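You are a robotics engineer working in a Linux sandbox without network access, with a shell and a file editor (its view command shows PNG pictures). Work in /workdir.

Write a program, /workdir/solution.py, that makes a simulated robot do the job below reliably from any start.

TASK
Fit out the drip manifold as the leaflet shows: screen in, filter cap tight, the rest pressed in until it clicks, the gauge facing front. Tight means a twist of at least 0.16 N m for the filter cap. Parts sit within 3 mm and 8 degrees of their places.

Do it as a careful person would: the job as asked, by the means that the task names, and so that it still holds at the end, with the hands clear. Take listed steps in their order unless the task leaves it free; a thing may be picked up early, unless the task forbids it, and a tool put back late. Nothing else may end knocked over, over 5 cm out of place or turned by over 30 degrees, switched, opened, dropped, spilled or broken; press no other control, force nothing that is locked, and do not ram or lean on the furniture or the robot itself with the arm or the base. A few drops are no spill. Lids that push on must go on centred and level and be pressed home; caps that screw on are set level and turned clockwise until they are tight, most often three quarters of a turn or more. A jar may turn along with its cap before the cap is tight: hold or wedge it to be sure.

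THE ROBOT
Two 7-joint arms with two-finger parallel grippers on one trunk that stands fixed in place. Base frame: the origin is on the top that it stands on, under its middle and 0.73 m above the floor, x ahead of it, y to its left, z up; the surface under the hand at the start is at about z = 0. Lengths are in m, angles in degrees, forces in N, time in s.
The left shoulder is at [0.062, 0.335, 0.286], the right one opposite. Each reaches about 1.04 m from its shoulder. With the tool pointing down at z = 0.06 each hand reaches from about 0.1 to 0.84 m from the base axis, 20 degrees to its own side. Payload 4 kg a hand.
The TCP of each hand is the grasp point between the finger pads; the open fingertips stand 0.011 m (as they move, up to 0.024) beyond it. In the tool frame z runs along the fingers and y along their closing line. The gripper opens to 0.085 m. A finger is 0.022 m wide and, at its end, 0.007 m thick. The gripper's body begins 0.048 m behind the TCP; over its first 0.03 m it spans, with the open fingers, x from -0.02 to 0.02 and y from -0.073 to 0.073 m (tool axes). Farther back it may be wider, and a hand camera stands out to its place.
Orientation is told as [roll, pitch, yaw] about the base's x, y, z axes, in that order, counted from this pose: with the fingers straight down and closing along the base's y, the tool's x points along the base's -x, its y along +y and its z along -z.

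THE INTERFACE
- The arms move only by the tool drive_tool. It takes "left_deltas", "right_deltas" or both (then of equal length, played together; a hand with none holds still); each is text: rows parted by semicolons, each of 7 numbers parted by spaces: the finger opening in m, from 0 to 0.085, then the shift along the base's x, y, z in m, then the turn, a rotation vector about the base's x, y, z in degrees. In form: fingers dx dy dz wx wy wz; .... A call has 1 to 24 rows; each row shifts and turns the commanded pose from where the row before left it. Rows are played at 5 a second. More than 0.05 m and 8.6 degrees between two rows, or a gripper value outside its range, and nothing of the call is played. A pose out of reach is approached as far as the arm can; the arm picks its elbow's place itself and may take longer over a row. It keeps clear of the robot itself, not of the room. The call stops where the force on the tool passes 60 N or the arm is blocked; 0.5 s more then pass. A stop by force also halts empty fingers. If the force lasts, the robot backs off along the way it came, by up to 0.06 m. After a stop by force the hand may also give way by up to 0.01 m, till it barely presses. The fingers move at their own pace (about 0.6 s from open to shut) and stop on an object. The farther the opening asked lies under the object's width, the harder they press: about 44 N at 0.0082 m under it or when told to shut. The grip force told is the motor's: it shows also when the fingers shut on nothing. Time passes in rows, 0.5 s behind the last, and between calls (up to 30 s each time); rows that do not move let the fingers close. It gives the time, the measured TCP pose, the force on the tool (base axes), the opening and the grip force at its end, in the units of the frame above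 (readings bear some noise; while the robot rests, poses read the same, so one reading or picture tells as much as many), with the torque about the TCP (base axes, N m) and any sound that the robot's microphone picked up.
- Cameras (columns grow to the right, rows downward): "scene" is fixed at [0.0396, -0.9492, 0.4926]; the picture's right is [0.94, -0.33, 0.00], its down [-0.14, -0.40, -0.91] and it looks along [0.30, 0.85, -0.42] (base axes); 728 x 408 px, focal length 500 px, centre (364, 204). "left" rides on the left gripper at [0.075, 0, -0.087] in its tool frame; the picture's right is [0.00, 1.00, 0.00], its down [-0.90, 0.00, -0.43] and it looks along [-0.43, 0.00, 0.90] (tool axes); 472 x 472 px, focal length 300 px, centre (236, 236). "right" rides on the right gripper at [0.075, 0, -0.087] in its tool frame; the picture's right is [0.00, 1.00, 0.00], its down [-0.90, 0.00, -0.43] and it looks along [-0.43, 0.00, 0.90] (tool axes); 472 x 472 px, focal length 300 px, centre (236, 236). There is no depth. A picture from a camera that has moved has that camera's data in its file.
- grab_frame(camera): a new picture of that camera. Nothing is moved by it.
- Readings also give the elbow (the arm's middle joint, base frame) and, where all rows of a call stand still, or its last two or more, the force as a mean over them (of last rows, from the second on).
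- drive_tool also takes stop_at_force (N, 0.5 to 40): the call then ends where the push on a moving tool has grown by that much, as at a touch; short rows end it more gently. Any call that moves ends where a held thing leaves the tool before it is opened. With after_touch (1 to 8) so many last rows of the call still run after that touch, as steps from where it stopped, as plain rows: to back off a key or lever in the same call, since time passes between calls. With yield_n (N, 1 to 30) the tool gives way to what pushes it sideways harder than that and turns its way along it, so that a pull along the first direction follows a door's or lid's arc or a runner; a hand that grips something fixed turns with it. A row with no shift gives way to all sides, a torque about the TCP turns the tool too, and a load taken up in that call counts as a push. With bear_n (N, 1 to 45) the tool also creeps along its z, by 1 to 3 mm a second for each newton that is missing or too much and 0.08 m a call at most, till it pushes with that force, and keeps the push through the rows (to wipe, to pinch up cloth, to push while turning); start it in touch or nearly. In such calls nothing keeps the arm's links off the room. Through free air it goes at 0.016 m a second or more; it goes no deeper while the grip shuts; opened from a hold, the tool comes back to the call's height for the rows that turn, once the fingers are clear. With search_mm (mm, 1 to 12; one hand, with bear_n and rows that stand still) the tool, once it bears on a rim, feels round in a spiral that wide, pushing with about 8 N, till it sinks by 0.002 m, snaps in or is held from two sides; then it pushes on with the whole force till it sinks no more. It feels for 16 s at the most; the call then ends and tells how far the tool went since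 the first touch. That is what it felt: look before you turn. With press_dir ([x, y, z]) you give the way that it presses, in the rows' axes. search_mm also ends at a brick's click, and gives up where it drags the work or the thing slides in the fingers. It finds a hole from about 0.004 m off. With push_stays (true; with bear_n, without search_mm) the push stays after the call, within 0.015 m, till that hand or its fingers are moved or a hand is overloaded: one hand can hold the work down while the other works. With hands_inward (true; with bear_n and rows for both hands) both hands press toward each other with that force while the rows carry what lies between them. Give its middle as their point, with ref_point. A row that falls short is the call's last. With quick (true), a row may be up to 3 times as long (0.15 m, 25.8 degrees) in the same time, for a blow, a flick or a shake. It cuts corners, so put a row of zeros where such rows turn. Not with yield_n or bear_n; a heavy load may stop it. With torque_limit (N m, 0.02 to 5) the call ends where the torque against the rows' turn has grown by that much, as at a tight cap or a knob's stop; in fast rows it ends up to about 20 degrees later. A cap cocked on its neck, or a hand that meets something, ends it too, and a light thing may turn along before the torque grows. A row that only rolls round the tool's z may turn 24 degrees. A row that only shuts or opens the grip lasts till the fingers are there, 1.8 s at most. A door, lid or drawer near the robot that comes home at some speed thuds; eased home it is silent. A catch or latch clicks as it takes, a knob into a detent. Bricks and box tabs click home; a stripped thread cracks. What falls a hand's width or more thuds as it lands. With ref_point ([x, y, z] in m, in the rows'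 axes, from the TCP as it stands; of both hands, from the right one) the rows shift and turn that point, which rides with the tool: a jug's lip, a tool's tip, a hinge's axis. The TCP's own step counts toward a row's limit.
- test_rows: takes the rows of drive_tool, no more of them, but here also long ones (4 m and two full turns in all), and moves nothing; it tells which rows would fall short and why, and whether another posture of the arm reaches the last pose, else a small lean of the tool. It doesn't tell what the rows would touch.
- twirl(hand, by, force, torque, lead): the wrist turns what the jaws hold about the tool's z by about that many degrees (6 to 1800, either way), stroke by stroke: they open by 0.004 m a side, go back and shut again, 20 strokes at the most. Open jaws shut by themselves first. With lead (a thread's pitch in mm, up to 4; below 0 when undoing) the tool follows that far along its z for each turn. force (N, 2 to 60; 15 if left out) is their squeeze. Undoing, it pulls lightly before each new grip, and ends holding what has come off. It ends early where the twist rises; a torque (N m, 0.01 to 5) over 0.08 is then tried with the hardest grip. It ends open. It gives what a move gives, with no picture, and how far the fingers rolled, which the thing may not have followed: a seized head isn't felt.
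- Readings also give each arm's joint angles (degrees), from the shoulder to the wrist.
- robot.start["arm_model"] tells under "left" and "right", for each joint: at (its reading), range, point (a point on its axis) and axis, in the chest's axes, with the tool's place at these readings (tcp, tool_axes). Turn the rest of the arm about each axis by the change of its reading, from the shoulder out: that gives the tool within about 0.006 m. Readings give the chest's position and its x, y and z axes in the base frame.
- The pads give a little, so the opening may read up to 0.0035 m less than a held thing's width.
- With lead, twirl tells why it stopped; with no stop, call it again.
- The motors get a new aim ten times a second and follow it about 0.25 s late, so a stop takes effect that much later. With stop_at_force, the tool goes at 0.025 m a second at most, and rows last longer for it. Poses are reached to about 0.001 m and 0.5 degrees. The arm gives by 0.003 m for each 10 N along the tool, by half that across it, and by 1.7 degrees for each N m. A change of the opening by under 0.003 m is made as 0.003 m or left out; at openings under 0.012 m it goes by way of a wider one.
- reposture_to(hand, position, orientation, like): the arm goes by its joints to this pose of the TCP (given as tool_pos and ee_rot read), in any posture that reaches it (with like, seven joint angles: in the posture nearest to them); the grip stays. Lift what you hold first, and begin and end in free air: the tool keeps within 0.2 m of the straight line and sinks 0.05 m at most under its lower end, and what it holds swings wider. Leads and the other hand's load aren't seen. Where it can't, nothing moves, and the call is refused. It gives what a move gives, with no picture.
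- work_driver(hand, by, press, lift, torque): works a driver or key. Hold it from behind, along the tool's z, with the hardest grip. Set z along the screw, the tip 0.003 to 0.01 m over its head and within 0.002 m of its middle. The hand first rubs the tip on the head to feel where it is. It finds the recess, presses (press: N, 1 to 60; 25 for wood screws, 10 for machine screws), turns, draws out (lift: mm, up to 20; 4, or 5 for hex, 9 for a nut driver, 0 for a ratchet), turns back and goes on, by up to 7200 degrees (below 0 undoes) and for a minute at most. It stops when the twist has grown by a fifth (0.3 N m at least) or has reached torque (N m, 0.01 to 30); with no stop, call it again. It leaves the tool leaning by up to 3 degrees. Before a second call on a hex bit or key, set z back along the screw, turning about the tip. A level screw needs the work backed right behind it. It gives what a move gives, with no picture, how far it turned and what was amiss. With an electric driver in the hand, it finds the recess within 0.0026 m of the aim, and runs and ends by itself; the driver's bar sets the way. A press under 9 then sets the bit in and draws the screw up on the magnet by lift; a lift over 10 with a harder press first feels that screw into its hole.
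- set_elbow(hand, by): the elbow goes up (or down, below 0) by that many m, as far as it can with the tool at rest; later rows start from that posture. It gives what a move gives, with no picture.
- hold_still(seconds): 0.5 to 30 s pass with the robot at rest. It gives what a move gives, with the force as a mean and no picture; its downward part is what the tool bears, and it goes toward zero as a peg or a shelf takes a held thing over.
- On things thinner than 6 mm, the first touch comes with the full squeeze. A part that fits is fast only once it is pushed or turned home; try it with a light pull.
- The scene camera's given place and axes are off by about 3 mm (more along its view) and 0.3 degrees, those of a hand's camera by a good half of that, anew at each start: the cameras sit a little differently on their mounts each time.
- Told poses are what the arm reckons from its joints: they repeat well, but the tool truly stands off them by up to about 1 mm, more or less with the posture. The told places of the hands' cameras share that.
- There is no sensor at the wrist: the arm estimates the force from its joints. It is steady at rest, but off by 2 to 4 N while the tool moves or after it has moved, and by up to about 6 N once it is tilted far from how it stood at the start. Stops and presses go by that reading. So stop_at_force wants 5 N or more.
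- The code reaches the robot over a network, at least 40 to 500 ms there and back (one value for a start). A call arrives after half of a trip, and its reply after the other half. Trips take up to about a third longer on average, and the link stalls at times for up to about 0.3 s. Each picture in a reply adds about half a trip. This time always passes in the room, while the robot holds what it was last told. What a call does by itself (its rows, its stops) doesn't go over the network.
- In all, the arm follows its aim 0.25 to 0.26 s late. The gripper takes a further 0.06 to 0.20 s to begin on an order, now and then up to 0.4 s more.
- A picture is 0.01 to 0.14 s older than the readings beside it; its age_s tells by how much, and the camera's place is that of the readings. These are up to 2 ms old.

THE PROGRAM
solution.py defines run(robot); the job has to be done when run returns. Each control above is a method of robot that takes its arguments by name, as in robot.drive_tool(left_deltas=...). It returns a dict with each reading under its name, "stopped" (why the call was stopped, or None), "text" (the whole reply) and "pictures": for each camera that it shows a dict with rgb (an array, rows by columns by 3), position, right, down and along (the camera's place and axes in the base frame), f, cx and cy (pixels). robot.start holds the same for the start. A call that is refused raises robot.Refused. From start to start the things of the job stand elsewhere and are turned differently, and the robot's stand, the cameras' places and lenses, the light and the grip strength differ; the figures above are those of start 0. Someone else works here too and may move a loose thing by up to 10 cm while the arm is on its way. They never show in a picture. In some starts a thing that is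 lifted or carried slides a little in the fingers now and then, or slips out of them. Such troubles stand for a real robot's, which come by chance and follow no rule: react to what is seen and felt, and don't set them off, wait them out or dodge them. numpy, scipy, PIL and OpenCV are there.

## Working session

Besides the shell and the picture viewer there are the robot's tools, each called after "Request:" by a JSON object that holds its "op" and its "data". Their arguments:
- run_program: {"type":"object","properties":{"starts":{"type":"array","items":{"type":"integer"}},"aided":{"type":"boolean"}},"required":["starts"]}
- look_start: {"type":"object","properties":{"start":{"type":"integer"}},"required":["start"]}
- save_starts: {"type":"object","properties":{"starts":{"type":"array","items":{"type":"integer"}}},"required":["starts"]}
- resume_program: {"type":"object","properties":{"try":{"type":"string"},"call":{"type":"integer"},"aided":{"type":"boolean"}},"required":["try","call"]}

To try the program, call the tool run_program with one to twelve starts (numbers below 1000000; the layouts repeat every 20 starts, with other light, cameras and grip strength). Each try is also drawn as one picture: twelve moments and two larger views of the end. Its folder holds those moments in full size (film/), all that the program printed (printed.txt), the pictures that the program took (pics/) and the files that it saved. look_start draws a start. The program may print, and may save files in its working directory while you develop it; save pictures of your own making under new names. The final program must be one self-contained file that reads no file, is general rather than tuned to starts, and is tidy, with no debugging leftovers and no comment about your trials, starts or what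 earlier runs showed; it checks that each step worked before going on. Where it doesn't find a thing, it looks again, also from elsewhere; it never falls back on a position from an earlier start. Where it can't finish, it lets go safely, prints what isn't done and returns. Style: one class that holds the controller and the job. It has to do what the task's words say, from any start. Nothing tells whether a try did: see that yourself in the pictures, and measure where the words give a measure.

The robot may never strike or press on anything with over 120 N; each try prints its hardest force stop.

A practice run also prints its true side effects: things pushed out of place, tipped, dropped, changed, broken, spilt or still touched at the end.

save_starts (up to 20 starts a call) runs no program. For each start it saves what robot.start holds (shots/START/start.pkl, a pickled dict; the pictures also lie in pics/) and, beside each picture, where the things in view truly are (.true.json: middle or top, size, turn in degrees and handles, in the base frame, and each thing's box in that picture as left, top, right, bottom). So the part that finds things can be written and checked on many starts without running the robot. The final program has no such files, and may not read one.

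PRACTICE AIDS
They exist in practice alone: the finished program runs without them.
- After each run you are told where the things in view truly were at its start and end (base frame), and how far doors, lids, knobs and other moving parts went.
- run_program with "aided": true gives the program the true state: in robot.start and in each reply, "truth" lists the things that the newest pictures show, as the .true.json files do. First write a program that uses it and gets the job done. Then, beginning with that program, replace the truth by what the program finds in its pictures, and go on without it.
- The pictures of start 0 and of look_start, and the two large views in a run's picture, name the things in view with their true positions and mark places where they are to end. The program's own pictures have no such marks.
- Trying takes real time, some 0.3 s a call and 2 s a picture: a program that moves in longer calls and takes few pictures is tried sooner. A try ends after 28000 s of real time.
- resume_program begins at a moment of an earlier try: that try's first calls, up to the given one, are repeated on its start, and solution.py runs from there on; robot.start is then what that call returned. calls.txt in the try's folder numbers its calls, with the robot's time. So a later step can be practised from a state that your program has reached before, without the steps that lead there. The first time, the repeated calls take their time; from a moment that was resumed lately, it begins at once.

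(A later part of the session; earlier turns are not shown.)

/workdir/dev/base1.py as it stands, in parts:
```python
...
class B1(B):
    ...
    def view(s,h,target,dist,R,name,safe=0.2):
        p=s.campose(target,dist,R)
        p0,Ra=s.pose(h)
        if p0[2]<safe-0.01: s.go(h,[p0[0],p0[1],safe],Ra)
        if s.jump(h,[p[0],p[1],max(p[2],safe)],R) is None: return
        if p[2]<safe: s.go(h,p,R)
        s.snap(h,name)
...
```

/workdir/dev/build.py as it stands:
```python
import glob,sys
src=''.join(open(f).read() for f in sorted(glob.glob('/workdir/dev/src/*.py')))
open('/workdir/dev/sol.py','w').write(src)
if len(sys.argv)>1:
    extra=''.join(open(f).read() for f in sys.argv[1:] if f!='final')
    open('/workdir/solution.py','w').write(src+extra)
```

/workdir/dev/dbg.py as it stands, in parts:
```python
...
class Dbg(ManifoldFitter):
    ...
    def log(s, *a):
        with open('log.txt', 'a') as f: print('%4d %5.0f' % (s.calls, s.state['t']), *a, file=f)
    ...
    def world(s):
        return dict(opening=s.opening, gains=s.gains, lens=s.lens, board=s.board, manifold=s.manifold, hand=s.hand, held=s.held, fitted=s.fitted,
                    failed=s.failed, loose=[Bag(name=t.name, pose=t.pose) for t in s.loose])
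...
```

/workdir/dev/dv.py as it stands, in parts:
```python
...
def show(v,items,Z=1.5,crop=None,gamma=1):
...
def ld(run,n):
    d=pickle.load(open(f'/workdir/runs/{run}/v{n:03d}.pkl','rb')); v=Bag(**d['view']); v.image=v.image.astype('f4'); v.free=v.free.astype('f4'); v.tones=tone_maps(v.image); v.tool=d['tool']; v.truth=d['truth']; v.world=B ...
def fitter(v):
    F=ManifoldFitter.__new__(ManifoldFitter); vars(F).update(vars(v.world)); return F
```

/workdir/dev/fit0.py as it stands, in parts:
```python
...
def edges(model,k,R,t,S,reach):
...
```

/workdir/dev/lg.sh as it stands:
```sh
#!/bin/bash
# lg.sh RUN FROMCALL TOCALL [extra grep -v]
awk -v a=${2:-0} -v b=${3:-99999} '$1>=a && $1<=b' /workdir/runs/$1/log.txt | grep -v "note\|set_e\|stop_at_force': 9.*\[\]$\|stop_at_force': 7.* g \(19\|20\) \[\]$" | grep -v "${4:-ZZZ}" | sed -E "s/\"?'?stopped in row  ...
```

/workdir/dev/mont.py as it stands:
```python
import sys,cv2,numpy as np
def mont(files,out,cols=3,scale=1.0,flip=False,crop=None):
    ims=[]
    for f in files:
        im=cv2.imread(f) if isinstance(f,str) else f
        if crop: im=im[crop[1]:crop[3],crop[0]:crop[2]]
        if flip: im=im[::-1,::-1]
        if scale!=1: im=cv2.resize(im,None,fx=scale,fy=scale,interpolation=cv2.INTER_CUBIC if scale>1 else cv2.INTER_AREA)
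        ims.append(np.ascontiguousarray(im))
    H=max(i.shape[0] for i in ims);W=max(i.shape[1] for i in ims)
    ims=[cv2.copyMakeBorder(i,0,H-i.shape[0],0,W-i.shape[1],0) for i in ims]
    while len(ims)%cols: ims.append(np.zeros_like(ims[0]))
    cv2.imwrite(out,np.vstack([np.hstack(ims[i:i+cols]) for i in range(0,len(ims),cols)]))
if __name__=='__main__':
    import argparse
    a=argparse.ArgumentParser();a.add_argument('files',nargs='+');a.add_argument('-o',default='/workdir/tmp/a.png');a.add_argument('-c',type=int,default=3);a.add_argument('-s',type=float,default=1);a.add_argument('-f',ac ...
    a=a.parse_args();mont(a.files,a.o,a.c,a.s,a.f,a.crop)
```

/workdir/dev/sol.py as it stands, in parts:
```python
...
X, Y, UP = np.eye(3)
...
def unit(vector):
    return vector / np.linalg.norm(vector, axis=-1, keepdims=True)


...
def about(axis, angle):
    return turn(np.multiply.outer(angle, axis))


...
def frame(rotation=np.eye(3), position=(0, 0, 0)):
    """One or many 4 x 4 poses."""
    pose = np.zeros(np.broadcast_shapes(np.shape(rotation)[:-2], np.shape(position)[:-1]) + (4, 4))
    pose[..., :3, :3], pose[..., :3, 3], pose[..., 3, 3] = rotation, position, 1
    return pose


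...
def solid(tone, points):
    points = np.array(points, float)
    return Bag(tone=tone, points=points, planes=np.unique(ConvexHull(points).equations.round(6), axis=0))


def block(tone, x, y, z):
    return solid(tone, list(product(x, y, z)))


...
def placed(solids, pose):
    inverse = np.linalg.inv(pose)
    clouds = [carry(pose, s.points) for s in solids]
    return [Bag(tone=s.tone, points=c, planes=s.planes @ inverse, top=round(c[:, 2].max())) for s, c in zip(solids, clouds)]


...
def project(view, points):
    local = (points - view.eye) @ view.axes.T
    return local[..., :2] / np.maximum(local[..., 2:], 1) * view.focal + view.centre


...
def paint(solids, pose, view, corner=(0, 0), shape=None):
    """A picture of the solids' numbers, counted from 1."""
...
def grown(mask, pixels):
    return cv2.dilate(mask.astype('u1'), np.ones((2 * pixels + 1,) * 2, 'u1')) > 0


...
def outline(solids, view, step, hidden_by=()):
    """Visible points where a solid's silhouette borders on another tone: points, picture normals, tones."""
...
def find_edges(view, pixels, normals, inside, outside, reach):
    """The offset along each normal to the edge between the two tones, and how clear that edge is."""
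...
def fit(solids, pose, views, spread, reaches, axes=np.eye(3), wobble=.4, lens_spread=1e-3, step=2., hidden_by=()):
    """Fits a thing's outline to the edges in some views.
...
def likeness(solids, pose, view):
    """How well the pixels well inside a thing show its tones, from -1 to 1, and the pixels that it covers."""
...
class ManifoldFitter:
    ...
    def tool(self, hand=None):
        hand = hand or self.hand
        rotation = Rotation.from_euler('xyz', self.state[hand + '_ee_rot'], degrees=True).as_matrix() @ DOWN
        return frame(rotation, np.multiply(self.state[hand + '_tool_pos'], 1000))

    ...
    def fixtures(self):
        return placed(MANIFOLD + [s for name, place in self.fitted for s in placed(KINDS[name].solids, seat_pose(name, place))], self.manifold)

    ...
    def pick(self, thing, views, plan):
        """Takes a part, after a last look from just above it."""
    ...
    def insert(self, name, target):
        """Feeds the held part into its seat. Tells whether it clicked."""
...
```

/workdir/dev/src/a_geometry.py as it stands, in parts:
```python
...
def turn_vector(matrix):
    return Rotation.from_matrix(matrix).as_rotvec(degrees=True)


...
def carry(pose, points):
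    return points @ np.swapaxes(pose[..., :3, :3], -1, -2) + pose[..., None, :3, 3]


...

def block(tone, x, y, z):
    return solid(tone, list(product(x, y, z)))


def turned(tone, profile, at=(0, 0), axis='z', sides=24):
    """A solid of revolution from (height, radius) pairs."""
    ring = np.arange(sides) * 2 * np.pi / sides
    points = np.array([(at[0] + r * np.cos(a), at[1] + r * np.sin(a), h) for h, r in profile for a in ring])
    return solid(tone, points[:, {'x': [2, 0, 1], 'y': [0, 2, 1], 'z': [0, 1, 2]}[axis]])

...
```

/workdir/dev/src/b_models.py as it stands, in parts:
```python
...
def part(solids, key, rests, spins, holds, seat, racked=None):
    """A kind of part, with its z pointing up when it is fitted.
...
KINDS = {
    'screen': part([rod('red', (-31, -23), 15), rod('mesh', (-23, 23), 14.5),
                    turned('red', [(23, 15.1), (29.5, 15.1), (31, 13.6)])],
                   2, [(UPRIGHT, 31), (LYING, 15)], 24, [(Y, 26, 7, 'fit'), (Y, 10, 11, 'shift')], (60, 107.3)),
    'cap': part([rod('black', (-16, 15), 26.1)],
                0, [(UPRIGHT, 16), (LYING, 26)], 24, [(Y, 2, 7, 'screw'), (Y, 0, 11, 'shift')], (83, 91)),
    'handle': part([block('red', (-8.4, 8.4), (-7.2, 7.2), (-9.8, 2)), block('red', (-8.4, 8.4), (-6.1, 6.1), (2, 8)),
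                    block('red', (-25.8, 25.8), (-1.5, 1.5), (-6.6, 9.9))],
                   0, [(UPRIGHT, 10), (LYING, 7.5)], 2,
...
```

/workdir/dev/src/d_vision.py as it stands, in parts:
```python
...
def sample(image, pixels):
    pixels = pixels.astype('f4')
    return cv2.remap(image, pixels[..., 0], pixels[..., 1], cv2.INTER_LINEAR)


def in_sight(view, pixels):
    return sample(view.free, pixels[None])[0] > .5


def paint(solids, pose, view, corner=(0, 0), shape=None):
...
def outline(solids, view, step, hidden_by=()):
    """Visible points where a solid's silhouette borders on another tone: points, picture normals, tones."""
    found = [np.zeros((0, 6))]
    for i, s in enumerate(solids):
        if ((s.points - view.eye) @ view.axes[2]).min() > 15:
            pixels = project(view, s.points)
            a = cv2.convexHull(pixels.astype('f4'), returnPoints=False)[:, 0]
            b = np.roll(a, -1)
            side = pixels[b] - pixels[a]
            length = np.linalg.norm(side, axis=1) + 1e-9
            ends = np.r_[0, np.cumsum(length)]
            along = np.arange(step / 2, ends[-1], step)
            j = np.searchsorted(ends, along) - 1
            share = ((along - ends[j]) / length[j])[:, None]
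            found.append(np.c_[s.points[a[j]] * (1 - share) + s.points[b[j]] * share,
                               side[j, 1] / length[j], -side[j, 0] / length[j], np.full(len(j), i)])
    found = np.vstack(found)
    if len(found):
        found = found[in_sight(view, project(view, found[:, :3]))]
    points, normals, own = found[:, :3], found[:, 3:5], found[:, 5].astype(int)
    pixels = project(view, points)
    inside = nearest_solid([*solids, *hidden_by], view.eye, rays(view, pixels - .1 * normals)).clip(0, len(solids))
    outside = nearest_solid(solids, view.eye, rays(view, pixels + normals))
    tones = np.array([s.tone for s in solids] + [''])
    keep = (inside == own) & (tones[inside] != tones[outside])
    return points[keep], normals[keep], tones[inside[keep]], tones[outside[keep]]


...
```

View /workdir/tmp/a.png

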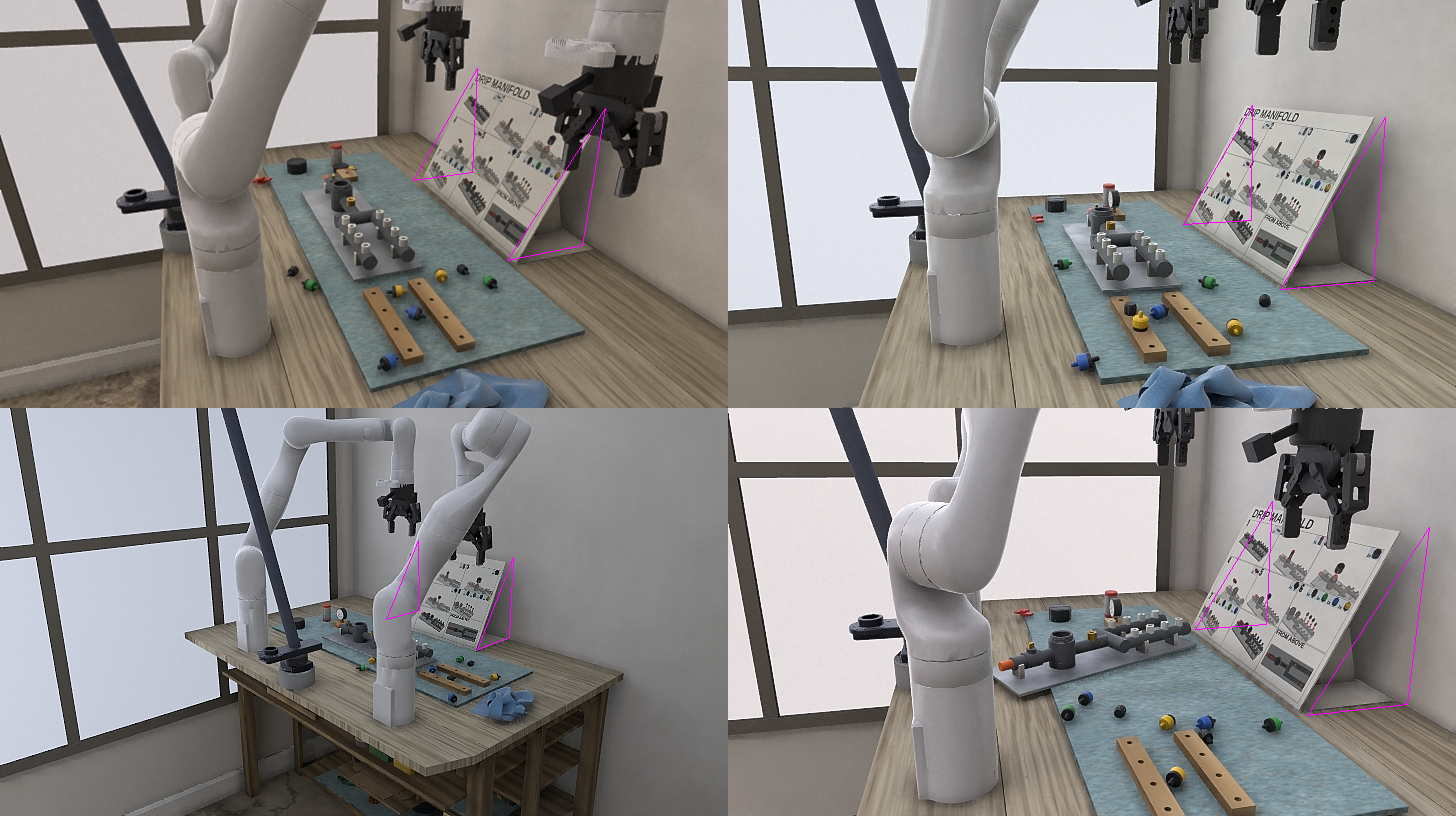

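```bash
cd /workdir
cat > solution.py <<'EOF'
import numpy as np
def run(robot):
    def rep(tag, r):
        ex=[l[:90] for l in r['text'].split('\n') if l and not l.startswith(('left_','right_','chest','t:','left joints','right joints','taken'))]
        print(tag, np.round(np.array(r['right_tool_pos'])*1000,1), r['right_wrist_force'], r['right_moment'], ex)
    def truth():
        r=robot.grab_frame(camera='right'); print([(t['centre'],t['yaw'],t['tilt']) for t in r.get('truth',[]) if t['name']=='valve handle'])
    truth()
    w='0.002'
    for f in (8,12,16,20,24,28,33):
        r=robot.drive_tool(right_deltas='; '.join([w+' 0 0 0 0 0 0']*5),bear_n=f,press_dir=[0,0,-1]); rep(f,r); truth()
        if 'heard' in r['text']: break
    r=robot.drive_tool(right_deltas='0.03 0 0 0 0 0 0'); rep('open',r)
    r=robot.drive_tool(right_deltas='0.03 0 0 0.02 0 0 0;0.03 0 0 0.02 0 0 0'); truth()
EOF
```

```text
(no output)
```

Request:
{"op": "resume_program", "data": {"try": "014_start8", "call": 136, "aided": true}}

```text
start 8: the program ran to its end; ended at 346 s after 18 calls; force stops 0; side effects: none; picture: runs/015_start8/film.png
truly, at the start (base frame, m): drip manifold middle [0.325, -0.02, 0.043], turned -90.0 degrees; filter screen middle [0.395, 0.33, 0.04], turned -90.0 degrees; filter cap middle [0.297, 0.341, 0.025], turned -2.0 degrees; valve handle middle [0.214, 0.287, 0.017], turned -53.0 degrees; pressure gauge middle [0.395, 0.24, 0.045], turned -90.0 degrees; blue dripper middle [0.32, -0.381, 0.019], turned -43.0 degrees; green dripper middle [0.178, -0.167, 0.01], turned 41.0 degrees; black stopper middle [0.457, -0.241, 0.017], turned 77.0 degrees; yellow dripper middle [0.275, -0.369, 0.03], turned -90.0 degrees; yellow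 dripper middle [0.419, -0.229, 0.019], turned -16.0 degrees; blue dripper middle [0.275, -0.416, 0.03], turned -90.0 degrees; green dripper middle [0.414, -0.361, 0.019], turned 47.0 degrees; black stopper middle [0.231, -0.118, 0.017], turned -60.0 degrees; manifold leaflet middle [0.648, -0.02, 0.138], turned -90.0 degrees; manifold work board middle [0.375, -0.02, 0.012], turned -90.0 degrees; blue cloth middle [0.289, -0.539, 0.017], its own corners [[0.275, -0.534, 0.001], [0.342, -0.555, 0.001], [0.406, -0.506, 0.001], [0.214, -0.484, 0.001]], 28% lying open
truly, at the end (base frame, m): drip manifold middle [0.325, -0.02, 0.043], turned -90.0 degrees; filter screen middle [0.325, 0.058, 0.06], turned 15.0 degrees; filter cap middle [0.325, 0.058, 0.083], turned 30.0 degrees; valve handle middle [0.325, 0.12, 0.074], turned -89.0 degrees; pressure gauge middle [0.395, 0.24, 0.045], turned -90.0 degrees; blue dripper middle [0.329, -0.373, 0.018], turned 38.0 degrees; green dripper middle [0.178, -0.167, 0.01], turned 41.0 degrees; black stopper middle [0.457, -0.239, 0.017], turned 84.0 degrees; yellow dripper middle [0.275, -0.369, 0.03], turned -90.0 degrees; yellow dripper middle [0.406, -0.203, 0.018], turned 64.0 degrees; blue dripper middle [0.275, -0.416, 0.03], turned -90.0 degrees; green dripper middle [0.382, -0.407, 0.018], turned -41.0 degrees; manifold work board middle [0.375, -0.02, 0.012], turned -90.0 degrees; manifold leaflet middle [0.648, -0.02, 0.138], turned -90.0 degrees
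[([0.327, 0.121, 0.082], -90.0, 2)]
8 [326.7 123.   97.7] [0.8, -1.2, 8.4] [-0.18, 0.28, -0.05] []
[([0.327, 0.121, 0.082], -90.0, 2)]
12 [326.7 123.   97.7] [0.1, -2.4, 12.0] [-0.21, 0.31, -0.03] []
[([0.327, 0.121, 0.082], -90.0, 2)]
16 [326.7 123.   97.7] [-0.7, -4.0, 17.2] [-0.22, 0.37, -0.01] []
[([0.327, 0.121, 0.082], -90.0, 2)]
20 [326.7 123.   97.6] [-1.3, -4.4, 19.3] [-0.36, 0.35, -0.08] []
[([0.327, 0.121, 0.082], -90.0, 2)]
24 [326.7 123.   97.6] [-1.7, -5.6, 22.9] [-0.38, 0.38, -0.09] []
[([0.327, 0.121, 0.082], -90.0, 2)]
28 [326.7 123.   97.6] [-2.8, -7.2, 28.0] [-0.35, 0.44, 0.0] []
[([0.327, 0.121, 0.082], -90.0, 2)]
33 [326.7 123.   97.5] [-3.8, -8.8, 33.4] [-0.44, 0.47, -0.01] []
[([0.327, 0.121, 0.082], -90.0, 2)]
open [326.6 122.9  97.3] [1.8, 1.2, 0.7] [-0.12, 0.29, -0.16] []
[([0.325, 0.12, 0.074], -89.0, 0)]
```

```bash
cd /workdir; cat > tmp/t24.py <<'EOF'
import sys; sys.path.insert(0,'/workdir/dev')
from dv import *
def rb(tone,x,y,z,r):
    box=np.array([x,y,z],float); c=np.array(list(product(*(box+(r,-r))))); s=np.array(list(product((-1,1),repeat=3)))
    return solid(tone,np.vstack([c+s*r*w for w in unit(np.array([w for w in product((0,1),repeat=3) if 0<sum(w)<3],float))]))
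def model(p):
    a,b,z1,a2,b2,z2,r2,L,t,z3,z4,r3=p
    return [block('red',(-a,a),(-b,b),(-10,z1)),rb('red',(-a2,a2),(-b2,b2),(z1-.5,z2),r2),rb('red',(-L,L),(-t,t),(z3,z4),min(r3,t-.05))]
sets=[]
for run,ns in(('014_start8',(26,27,28)),('014_start8',(29,30,31)),('014_start8',(32,33,34)),('014_start8',(36,37,38)),('014_start16',(24,25,26))):
    V=[ld(run,n) for n in ns]; t=[t for t in V[-1].truth if t['name']=='valve handle']
    if not t: continue
    t=t[0]; c=np.array(t['centre'])*1000; c[2]=16.5 if t['tilt'] else 19
    sets.append([V,frame(about(UP,t['yaw'])@about(X,float(t['tilt'])),c)])
def resid(p,fixed=None):
    M=model(p); E=[]
    for S in sets:
        for v,P in zip(S[0],S[2]):
            pts,n,i,o=outline(placed(M,P),v,1.)
            e,w=find_edges(v,project(v,pts),n,i,o,3); E.append(np.mean(np.minimum(e**2,2)*w+2*(1-w)))
    return np.mean(E)
p=np.array([8.6,7.5,2,8.6,7.5,9,1.8,26,2.4,-6.6,10,1.8])
for it in range(4):
    for S in sets:
        S[1]=fit(model(p),S[1],S[0],(3,3,.05,.05,.05,5),(4,3,2),step=1.,wobble=.3)[0]
        S[2:]=[[fit(model(p),S[1],[v],(.5,.5,.02,.02,.02,.3),(3,2),step=1.,wobble=0)[0] for v in S[0]]]
    for k in range(len(p)):
        best=min((resid(p+d*np.eye(len(p))[k]),d) for d in(-.4,-.15,0,.15,.4)); p[k]+=best[1]
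    print(p,best[0])
EOF
python3 tmp/t24.py
```

```text
[ 8.45  7.35  2.4   8.45  7.35  8.6   1.8  26.15  2.8  -6.6  10.    1.95] 0.5961746479507742
[ 8.45  7.35  2.    8.6   7.35  8.6   1.8  26.    2.95 -6.6  10.    2.1 ] 0.541539173657735
[ 8.45  7.35  2.4   8.6   7.35  8.6   1.8  26.    2.95 -6.75 10.    2.1 ] 0.5346079645322688
[ 8.45  7.35  2.8   8.6   7.35  8.6   1.8  26.    2.95 -6.9  10.    2.1 ] 0.5343797317352601
```

```bash
cd /workdir; python3 - <<'EOF'
import re
p='dev/src/a_geometry.py'; s=open(p).read()
s=s.replace('''def block(tone, x, y, z):
    return solid(tone, list(product(x, y, z)))
''','''def block(tone, x, y, z):
    return solid(tone, list(product(x, y, z)))


def rounded(tone, x, y, z, radius):
    """A block with rounded edges."""
    corners, signs = np.array(list(product(*(np.array([x, y, z]) + (radius, -radius))))), np.array(list(product((-1, 1), repeat=3)))
    return solid(tone, np.vstack([corners + radius * signs * way for way in unit(np.vstack([np.eye(3), 1 - np.eye(3)]))]))
''')
open(p,'w').write(s)
p='dev/src/b_models.py'; s=open(p).read()
s=s.replace('''part([block('red', (-8.4, 8.4), (-7.2, 7.2), (-9.8, 2)), block('red', (-8.4, 8.4), (-6.1, 6.1), (2, 8)),
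                    block('red', (-25.8, 25.8), (-1.5, 1.5), (-6.6, 9.9))],''','''part([block('red', (-8.5, 8.5), (-7.4, 7.4), (-10, 2.5)), rounded('red', (-8.6, 8.6), (-7.4, 7.4), (2, 8.6), 1.8),
                    rounded('red', (-26, 26), (-3, 3), (-6.8, 10), 2.1)],''')
open(p,'w').write(s)
EOF
python3 dev/build.py
cat > tmp/t25.py <<'EOF'
import sys; sys.path.insert(0,'/workdir/dev')
from dv import *
import re
NM = {'screen': 'filter screen', 'cap': 'filter cap', 'handle': 'valve handle', 'gauge': 'pressure gauge', 'stopper': 'black stopper'}
ims=[]
for run in sys.argv[1:]:
  L=open(f'runs/{run}/log.txt').read().split('\n'); ns=[]
  for l in L:
    m=re.search(r"STEP (\w+) \((.*), (.*)\)",l)
    if m: place=(int(m[2]),int(m[3]))
    m=re.search(r' v(\d+) line',l)
    if m: ns.append((int(m[1]),place))
  if run=='014_start8': ns.append((140,(176,-35)))
  for n,place in ns:
    v=ld(run,n); F=fitter(v); name=F.held.name; kind=KINDS[name]; P=v.tool@np.linalg.inv(F.held.grasp)
    t=[t for t in v.truth if t['name']==NM.get(name,name+' dripper')]; t=min(t,key=lambda t:np.linalg.norm(np.array(t['centre'])*1000-P[:3,3])); err=np.array(t['centre'])*1000-P[:3,3]
    d=unit(P[:3,3]-v.eye); y=v.tool[:3,1]; A=np.c_[unit(np.cross(y,d)),y,d]
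    pose,sup,_=fit(kind.solids,P,[v],(1.5,.5,.1,.5,2,.5),(5,3,2,2),A,wobble=0,step=1.5)
    lk=likeness(kind.solids,pose,v)[0]
    v.free=v.free*~grown(paint(kind.solids,pose,v),3)
    model = placed(F.fixtures(), np.linalg.inv(F.manifold))
    M,s2,_=fit(model,F.manifold,[v],(3,3,.4,.1,.1,.6),(9,6,3,2,2),wobble=0,step=3)
    pt=np.array([[*place,67.]]); c=carry(M,pt)[0]-carry(F.manifold,pt)[0]
    print(run[-3:],n,name[:5],'true-prior(a,y,d)',(err@A).round(1),'fit',((pose[:3,3]-P[:3,3])@A).round(1),(turn_vector(pose[:3,:3]@P[:3,:3].T)@A).round(0),'s%.2f l%.2f'%(sup[0],lk),'| man',(c@A).round(1),c.round(1),'s%.2f'%s2[0],'elev %.0f'%np.degrees(np.arcsin(-d[2])))
    if abs(d[2])<.4:
        v.free[:]=1; Z=4; im=show(v,[(model,M),(kind.solids,pose)],Z=Z,gamma=.7); u=project(v,carry(M,pt+(0,0,14)))[0]
        ims.append(cv2.getRectSubPix(im,(300,520),tuple(map(float,(u+.5)*Z-.5))))
mont(ims[:10],'tmp/a.png',5,flip=True)
EOF
python3 tmp/t25.py 014_start8 014_start16
```

```text
rt8 13 scree true-prior(a,y,d) [-1.7 -0.1  1.4] fit [-1.7  0.2 -0. ] [-0. -0. -0.] s0.91 l0.70 | man [ 0.6  0.1 -0.2] [ 0.6 -0.2 -0.1] s0.90 elev 60
rt8 24 cap true-prior(a,y,d) [-1.6  0.4 -0.3] fit [-0.3  0.   0. ] [-0. -1. -0.] s0.74 l0.98 | man [ 0.5  0.1 -0.5] [ 0.6 -0.3  0.2] s0.90 elev 54
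rt8 35 handl true-prior(a,y,d) [-1.7  0.3 -0.1] fit [-2.7  0.5 -0. ] [ 0.  1. -0.] s0.99 l0.77 | man [-0.2  0.8 -0.2] [ 0.8 -0.1  0.3] s0.99 elev 54
rt8 60 gauge true-prior(a,y,d) [ 1.6 -0.3 -0. ] fit [-0.2 -0.1 -0.1] [ 0. -0.  0.] s0.95 l1.00 | man [-0.8  1.2  0.4] [ 1.2 -0.9 -0.2] s0.94 elev 71
rt8 65 yello true-prior(a,y,d) [-0.7 -0.1  1.8] fit [-1.7 -0.6  0. ] [-0. -1.  0.] s0.97 l0.80 | man [-0.9  0.4  0.6] [1.  0.1 0.3] s0.89 elev 42
rt8 70 blue true-prior(a,y,d) [-1.5 -0.4  0. ] fit [-2.4 -0.5  0. ] [ 0. -0. -0.] s0.94 l0.78 | man [-1.1  0.4  0.6] [ 1.3 -0.3  0.4] s0.90 elev 42
rt8 78 green true-prior(a,y,d) [1.8 0.5 0.4] fit [ 1.3  0.3 -0. ] [ 0. -1.  0.] s0.93 l0.60 | man [-0.3 -0.6 -2.4] [ 2.3 -0.7  0.4] s0.61 elev 2
rt8 86 stopp true-prior(a,y,d) [ 1.  -0.3  0.9] fit [ 0.7  0.2 -0. ] [ 0.  1. -0.] s0.88 l1.00 | man [-0.1 -0.2 -2.7] [ 2.4 -1.2  0.3] s0.70 elev 4
rt8 94 blue true-prior(a,y,d) [-0.1 -0.2 -1.5] fit [-0.6  0.3  0. ] [-0.  1.  1.] s0.75 l0.16 | man [-0.2 -0.  -1.9] [ 1.8 -0.5  0.5] s0.58 elev 9
rt8 102 green true-prior(a,y,d) [-0.6  0.2 -0.9] fit [-1.9  0.4  0. ] [ 0.  1. -0.] s0.79 l0.59 | man [ 0.3  0.  -1.1] [ 1.1 -0.3  0. ] s0.69 elev 16
rt8 112 stopp true-prior(a,y,d) [-0.7 -0.2 -0.4] fit [-1.6  0.1  0. ] [ 0.  0. -0.] s0.77 l0.80 | man [ 0.   0.6 -1.4] [ 1.5 -0.2  0.3] s0.53 elev 12
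rt8 140 yello true-prior(a,y,d) [ 0.9 -0.3 -0.4] fit [-0.5  0.3  0. ] [ 0. -1. -0.] s0.84 l0.30 | man [-0.   0.6 -1.5] [ 1.6 -0.2  0.1] s0.47 elev 3Traceback (most recent call last):
  File "/workdir/tmp/t25.py", line 26, in <module>
    v.free[:]=1; Z=4; im=show(v,[(model,M),(kind.solids,pose)],Z=Z,gamma=.7); u=project(v,carry(M,pt+(0,0,14)))[0]
                         ~~~~^^^^^^^^^^^^^^^^^^^^^^^^^^^^^^^^^^^^^^^^^^^^^^^
  File "/workdir/dev/dv.py", line 24, in show
    P=outline(placed(solids,pose),v,1.5)[0]
      ~~~~~~~^^^^^^^^^^^^^^^^^^^^^^^^^^^
  File "/workdir/dev/sol.py", line 363, in outline
    found = found[in_sight(view, project(view, found[:, :3]))]
                  ~~~~~~~~^^^^^^^^^^^^^^^^^^^^^^^^^^^^^^^^^^^
  File "/workdir/dev/sol.py", line 311, in in_sight
    return sample(view.free, pixels[None])[0] > .5
           ~~~~~~^^^^^^^^^^^^^^^^^^^^^^^^^
  File "/workdir/dev/sol.py", line 307, in sample
    return cv2.remap(image, pixels[..., 0], pixels[..., 1], cv2.INTER_LINEAR)
           ~~~~~~~~~^^^^^^^^^^^^^^^^^^^^^^^^^^^^^^^^^^^^^^^^^^^^^^^^^^^^^^^^^
cv2.error: OpenCV(4.12.0) /io/opencv/modules/imgproc/src/imgwarp.cpp:1713: error: (-215:Assertion failed) dst.cols < SHRT_MAX && dst.rows < SHRT_MAX && src.cols < SHRT_MAX && src.rows < SHRT_MAX in function 'remap'
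```

View /workdir/tmp/a.png

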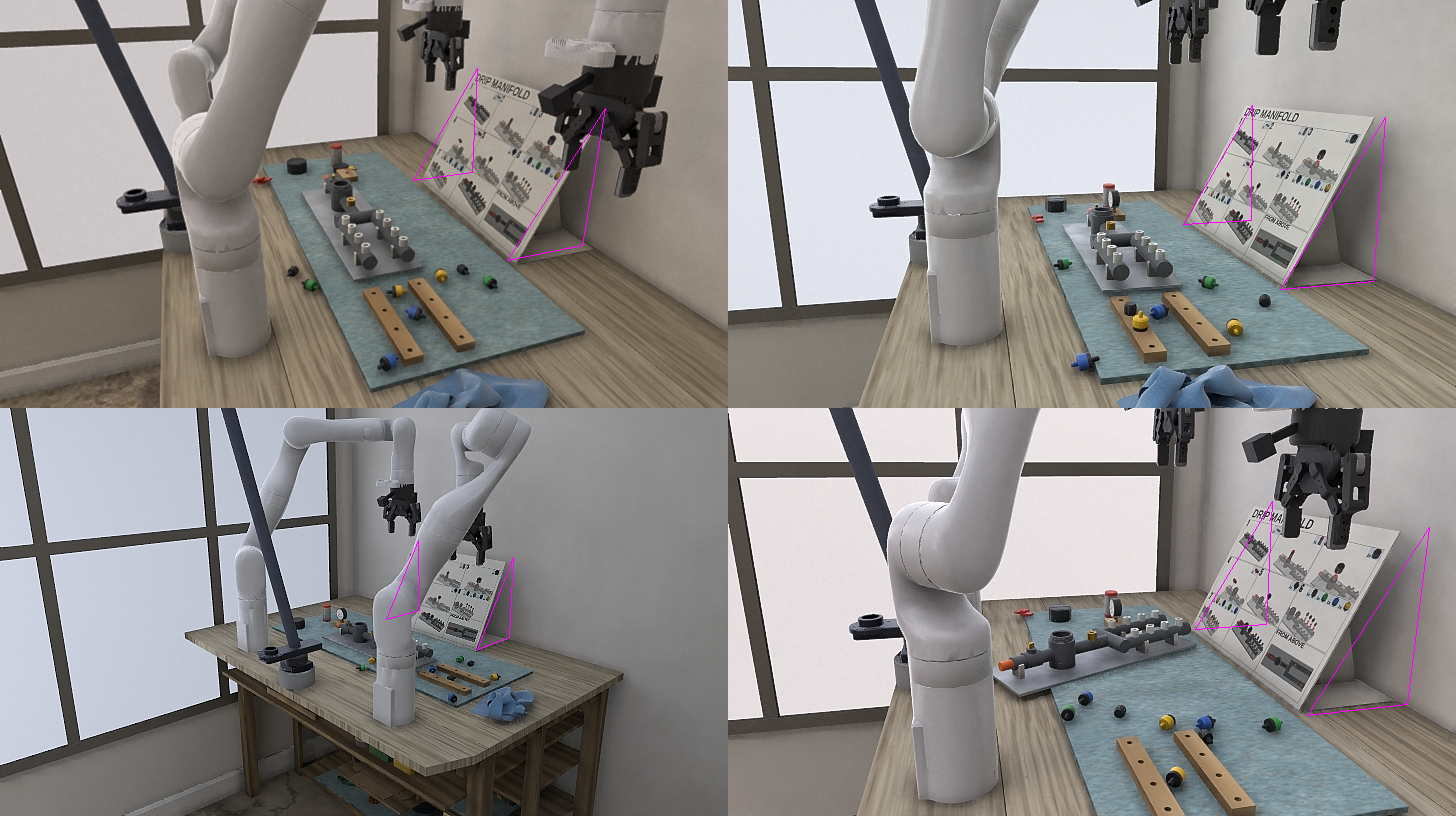

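```bash
cd /workdir; python3 - <<'EOF'
p='dev/src/d_vision.py'; s=open(p).read()
s=s.replace('''def in_sight(view, pixels):
    return sample(view.free, pixels[None])[0] > .5
''','''def in_sight(view, pixels):
    column, row = np.clip(pixels.round(), 0, np.subtract(view.free.shape[::-1], 1)).astype(int).T
    return view.free[row, column] > .5
''')
s=s.replace('''    if len(found):
        found = found[in_sight(view, project(view, found[:, :3]))]
''','''    found = found[in_sight(view, project(view, found[:, :3]))]
''')
open(p,'w').write(s)
EOF
python3 dev/build.py; sed -i 's/v.free\[:\]=1;/v.free[4:-4,4:-4]=1;/' tmp/t25.py; python3 tmp/t25.py 014_start8 014_start16 | tail -n +13
```

```text
t16 14 scree true-prior(a,y,d) [-0.   0.3  0.8] fit [0.2 0.1 0. ] [-0. -0. -0.] s0.91 l0.78 | man [0.3 0.2 0.6] [-0.1 -0.2 -0.6] s0.89 elev 60
t16 22 cap true-prior(a,y,d) [-0.9 -0.2 -0.4] fit [0.5 0.4 0. ] [-0. -1. -0.] s0.61 l0.98 | man [-0.   0.8  0.3] [-0.4 -0.7 -0.2] s0.87 elev 54
t16 57 gauge true-prior(a,y,d) [ 0.4 -0.3  0.1] fit [-1.2  0.4  0.1] [ 0. -2. -0.] s0.64 l0.96 | man [-0.2  0.5  0.7] [-0.5 -0.5 -0.5] s0.81 elev 57
t16 65 yello true-prior(a,y,d) [ 0.9 -0.2  0.5] fit [-0.3  0.4  0. ] [-0. -1.  0.] s0.77 l0.23 | man [-0.   0.5  0.3] [ 0.  -0.6  0. ] s0.57 elev 2
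t16 70 blue true-prior(a,y,d) [-0.3  0.5 -1.1] fit [-0.   0.1 -0. ] [ 0. -1.  0.] s0.77 l0.69 | man [0.3 0.3 0.2] [ 0.  -0.3 -0.3] s0.92 elev 69
t16 78 green true-prior(a,y,d) [-1.5  0.3  0.1] fit [-2.7 -0.2  0. ] [ 0. -1. -0.] s0.76 l0.58 | man [-0.5 -0.2 -0.5] [-0.2 -0.3  0.6] s0.60 elev 17
t16 86 stopp true-prior(a,y,d) [-0.2 -0.6 -0.7] fit [-1.4 -0.4  0. ] [ 0.  0. -0.] s1.00 l0.93 | man [-0.3 -0.4 -0.5] [-0.3 -0.5  0.4] s0.64 elev 19
t16 90 stopp true-prior(a,y,d) [ 0.1 -0.5 -0.3] fit [-1.2 -0.   0. ] [-0.  0.  0.] s1.00 l0.94 | man [-0.3 -0.3 -0.7] [-0.5 -0.4  0.5] s0.64 elev 19
t16 94 stopp true-prior(a,y,d) [-0.8 -0.2  0.2] fit [1.  0.1 0. ] [ 0. -0.  0.] s0.45 l0.69 | man [-0.2 -0.3 -0.5] [-0.4 -0.4  0.3] s0.62 elev 18
t16 103 stopp true-prior(a,y,d) [-0.4 -0.3  0.3] fit [ 1.5  0.1 -0. ] [ 0. -1. -0.] s0.41 l0.64 | man [-0.2 -0.3 -0.7] [-0.5 -0.5  0.4] s0.64 elev 18
t16 115 stopp true-prior(a,y,d) [ 0.2  0.4 -0. ] fit [ 0.2  0.1 -0. ] [-0.  1.  0.] s1.00 l1.00 | man [ 0.2  0.5 -2.3] [ 1.8 -1.6  0.1] s0.71 elev 5
t16 123 blue true-prior(a,y,d) [ 1.2 -0.3  0.5] fit [ 0.7 -0.1  0. ] [-0. -0.  0.] s0.68 l-0.13 | man [ 0.2  0.8 -0.4] [ 0.2 -0.9 -0.2] s0.54 elev 9
t16 131 green true-prior(a,y,d) [-0.4 -0.5  0.5] fit [-1.6  0.2  0. ] [ 0.  1. -0.] s0.66 l0.20 | man [ 0.   0.8 -0.4] [ 0.1 -0.9  0. ] s0.60 elev 9
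t16 139 stopp true-prior(a,y,d) [ 0.   0.4 -0.2] fit [-0.9  0.2  0. ] [ 0.  0. -0.] s0.95 l0.80 | man [-0.   0.7  0.1] [-0.3 -0.7 -0. ] s0.61 elev 18
t16 147 yello true-prior(a,y,d) [-0.2 -0.  -0.6] fit [-1.5  0.1  0. ] [-0. -0.  1.] s0.78 l0.38 | man [-0.6  0.7 -0.2] [-0.1 -0.7  0.6] s0.64 elev 16
```

View /workdir/tmp/a.png

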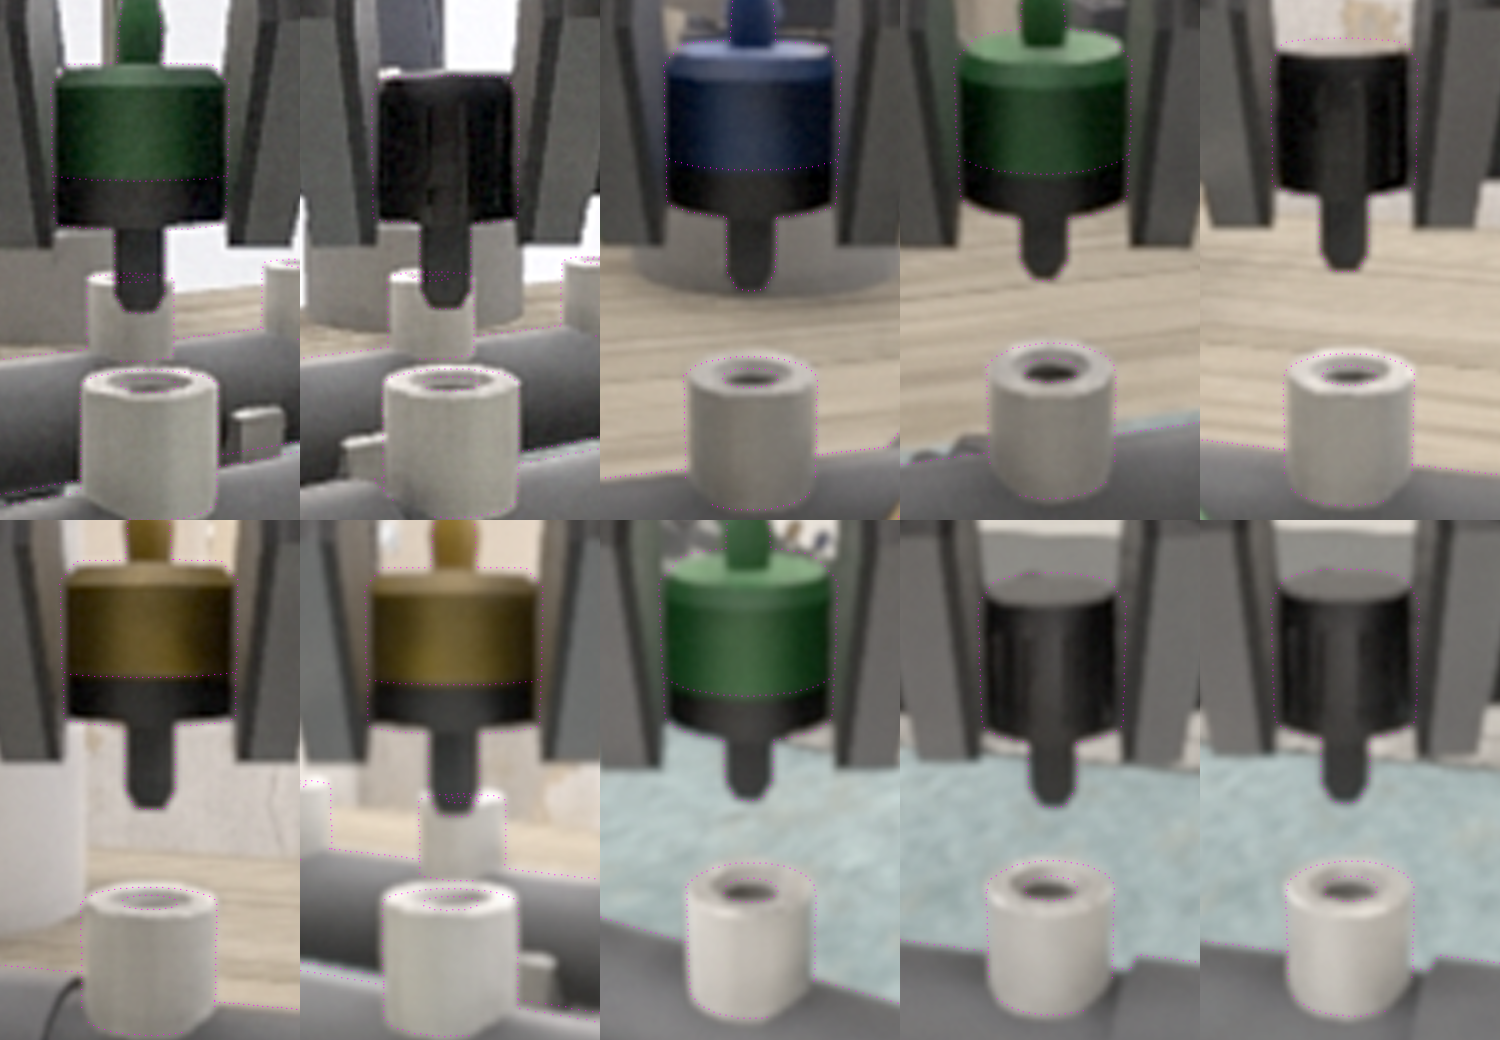

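```bash
cd /workdir; cat > tmp/t26.py <<'EOF'
import sys; sys.path.insert(0,'/workdir/dev')
from dv import *
ims=[]
for run,n in [('014_start16',x) for x in(86,94,103,57,22)]:
    v=ld(run,n); F=fitter(v); kind=KINDS[F.held.name]; P=v.tool@np.linalg.inv(F.held.grasp)
    print(n,F.held.grasp[:3,3],P[:3,3],F.held.width)
    im=show(v,[(kind.solids,P)],Z=2.5,gamma=.6); u=project(v,P[None,:3,3])[0]
    ims.append(cv2.getRectSubPix(im,(300,420),tuple(map(float,(u+.5)*2.5-.5))))
mont(ims,'tmp/a.png',5,flip=True)
EOF
python3 tmp/t26.py; dev/lg.sh 014_start16 355 440 | cut -c1-170
```

```text
86 [-17.3    0.    20.97] [360.44 -96.24  89.57] 15.6
94 [-17.3    0.    20.97] [360.57 -95.9   89.33] 15.2
103 [-17.3    0.    20.97] [360.52 -95.81  89.72] 15.2
57 [ 0.    0.   25.91] [325.69  91.74 109.29] 42.0
22 [ 0.   0.  15.5] [324.41 157.64 101.2 ] 50.4
 359 697 plan stopper [455.9 -258.4 17. ] axis [-9. 5. 0.] t0.73 e1.00 TRUE-est [0.1 0.4 0. ] tilt 90 | left cost 1.8 w 16 lean 52 38 seats 0.3s
 365 708 v85 picked w 15.6 g 41 moved [-0.3 -0.8 -0.3]
 367 714 v86 line inhand [7.5 -0.3 -16.3] [0.2 -7.7 -0.1] TRUE-est [14.9 3.6 -7.8] tilt 1 target [360.4 -96.1 82.8] corr [16.7 4.3 -7.8]
 369 718 l {saf: 6} p [360.6 -95.9 89.7] F [-0.5, 0.1, 4.7] w 15.6 g 41 []
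 370 719 l {saf: 7} p [360.4 -95.9 89.7] F [-0.2, -2.3, 0.7] w 15.6 g 40 [TOUCH]
 370 719 SETBACK RuntimeError: the stopper did not go in
 373 728 l {saf: 7} p [437.2 -248.8 34.5] F [0.1, -4.7, -2.0] w 15.6 g 41 []
 380 739 plan stopper [455.1 -259.3 17. ] axis [-9. 5. 0.] t0.82 e0.97 TRUE-est [-0.1 0.3 -0. ] tilt 90 | left cost 1.8 w 16 lean 52 38 seats 0.3s
 386 751 v89 picked w 15.6 g 40 moved [0.4 0.5 -0.8]
 388 756 v90 line inhand [7.8 -0. -16.4] [-0. -7.4 0. ] TRUE-est [15.6 3.6 -8.2] tilt 1 target [360.5 -96.1 82.9] corr [16.8 4.3 -7.6]
 390 760 l {saf: 6} p [359.9 -95.8 90. ] F [-0.5, -1.1, 4.3] w 15.6 g 40 []
 391 761 l {saf: 7} p [359.9 -95.6 89.9] F [1.1, -1.0, 1.0] w 15.6 g 40 [TOUCH]
 391 761 SETBACK RuntimeError: the stopper did not go in
 394 770 l {saf: 7} p [438.2 -248.4 34. ] F [-1.4, -2.7, -0.6] w 15.6 g 41 []
 401 780 plan stopper [457.4 -259.8 17. ] axis [-9. 5. 0.] t0.82 e0.98 TRUE-est [0.6 -0.2 -0. ] tilt 90 | left cost 1.8 w 16 lean 52 38 seats 0.3s
 407 792 v93 picked w 15.2 g 41 moved [0.4 -0.7 0.3]
 409 797 v94 line inhand [4.9 0.1 -13.2] [0. -5.2 -0. ] TRUE-est [12. 2.9 -6.7] tilt 0 target [356. -97.5 83.9] corr [12.4 3. -6.6]
 411 800 l {saf: 6} p [356.2 -97.3 100. ] F [-1.8, -2.0, 0.1] w 15.6 g 41 [TOUCH]
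 412 812 l {bear_n: 10, search_mm: 4} p [365.3 -94.7 78.5] F [-0.6, -2.7, 1.6] w 15.2 g 41 [the left tool went since the first touch: [0.0085, 0.0022, -0.0117], stopped i
 413 813 l {bear_n: 28.77} p [367.1 -94.5 76.8] F [-2.8, 4.4, 30.5] w 15.2 g 41 []
 416 817 v95 stands False TRUE-est [34.7 7.9 -50.5] tilt 107
 418 819 v96 stands False TRUE-est [34.7 7.9 -50.5] tilt 107
 418 819 SETBACK RuntimeError: the stopper does not stand in its seat
 423 826 plan stopper [242.4 -330.2 17. ] axis [6. 8. 0.] t0.84 e0.96 TRUE-est [-0.4 0.2 -0. ] tilt 90 | left cost 3.9 w 16 lean 15 15 [456.6 -256.5 37. ] 1.0s
 429 837 v99 picked w 15.6 g 21 moved [0.4 0.8 -0.7]
 431 841 l {saf: 7} p [457. -256.6 36.8] F [0.2, 1.0, -1.0] w 15.6 g 21 []
 437 849 plan stopper [454.5 -260.5 17. ] axis [5. 9. -0.] t0.81 e0.98 TRUE-est [0.5 0.5 0. ] tilt 90 | left cost 1.2 w 16 lean 52 38 seats 0.3s
```

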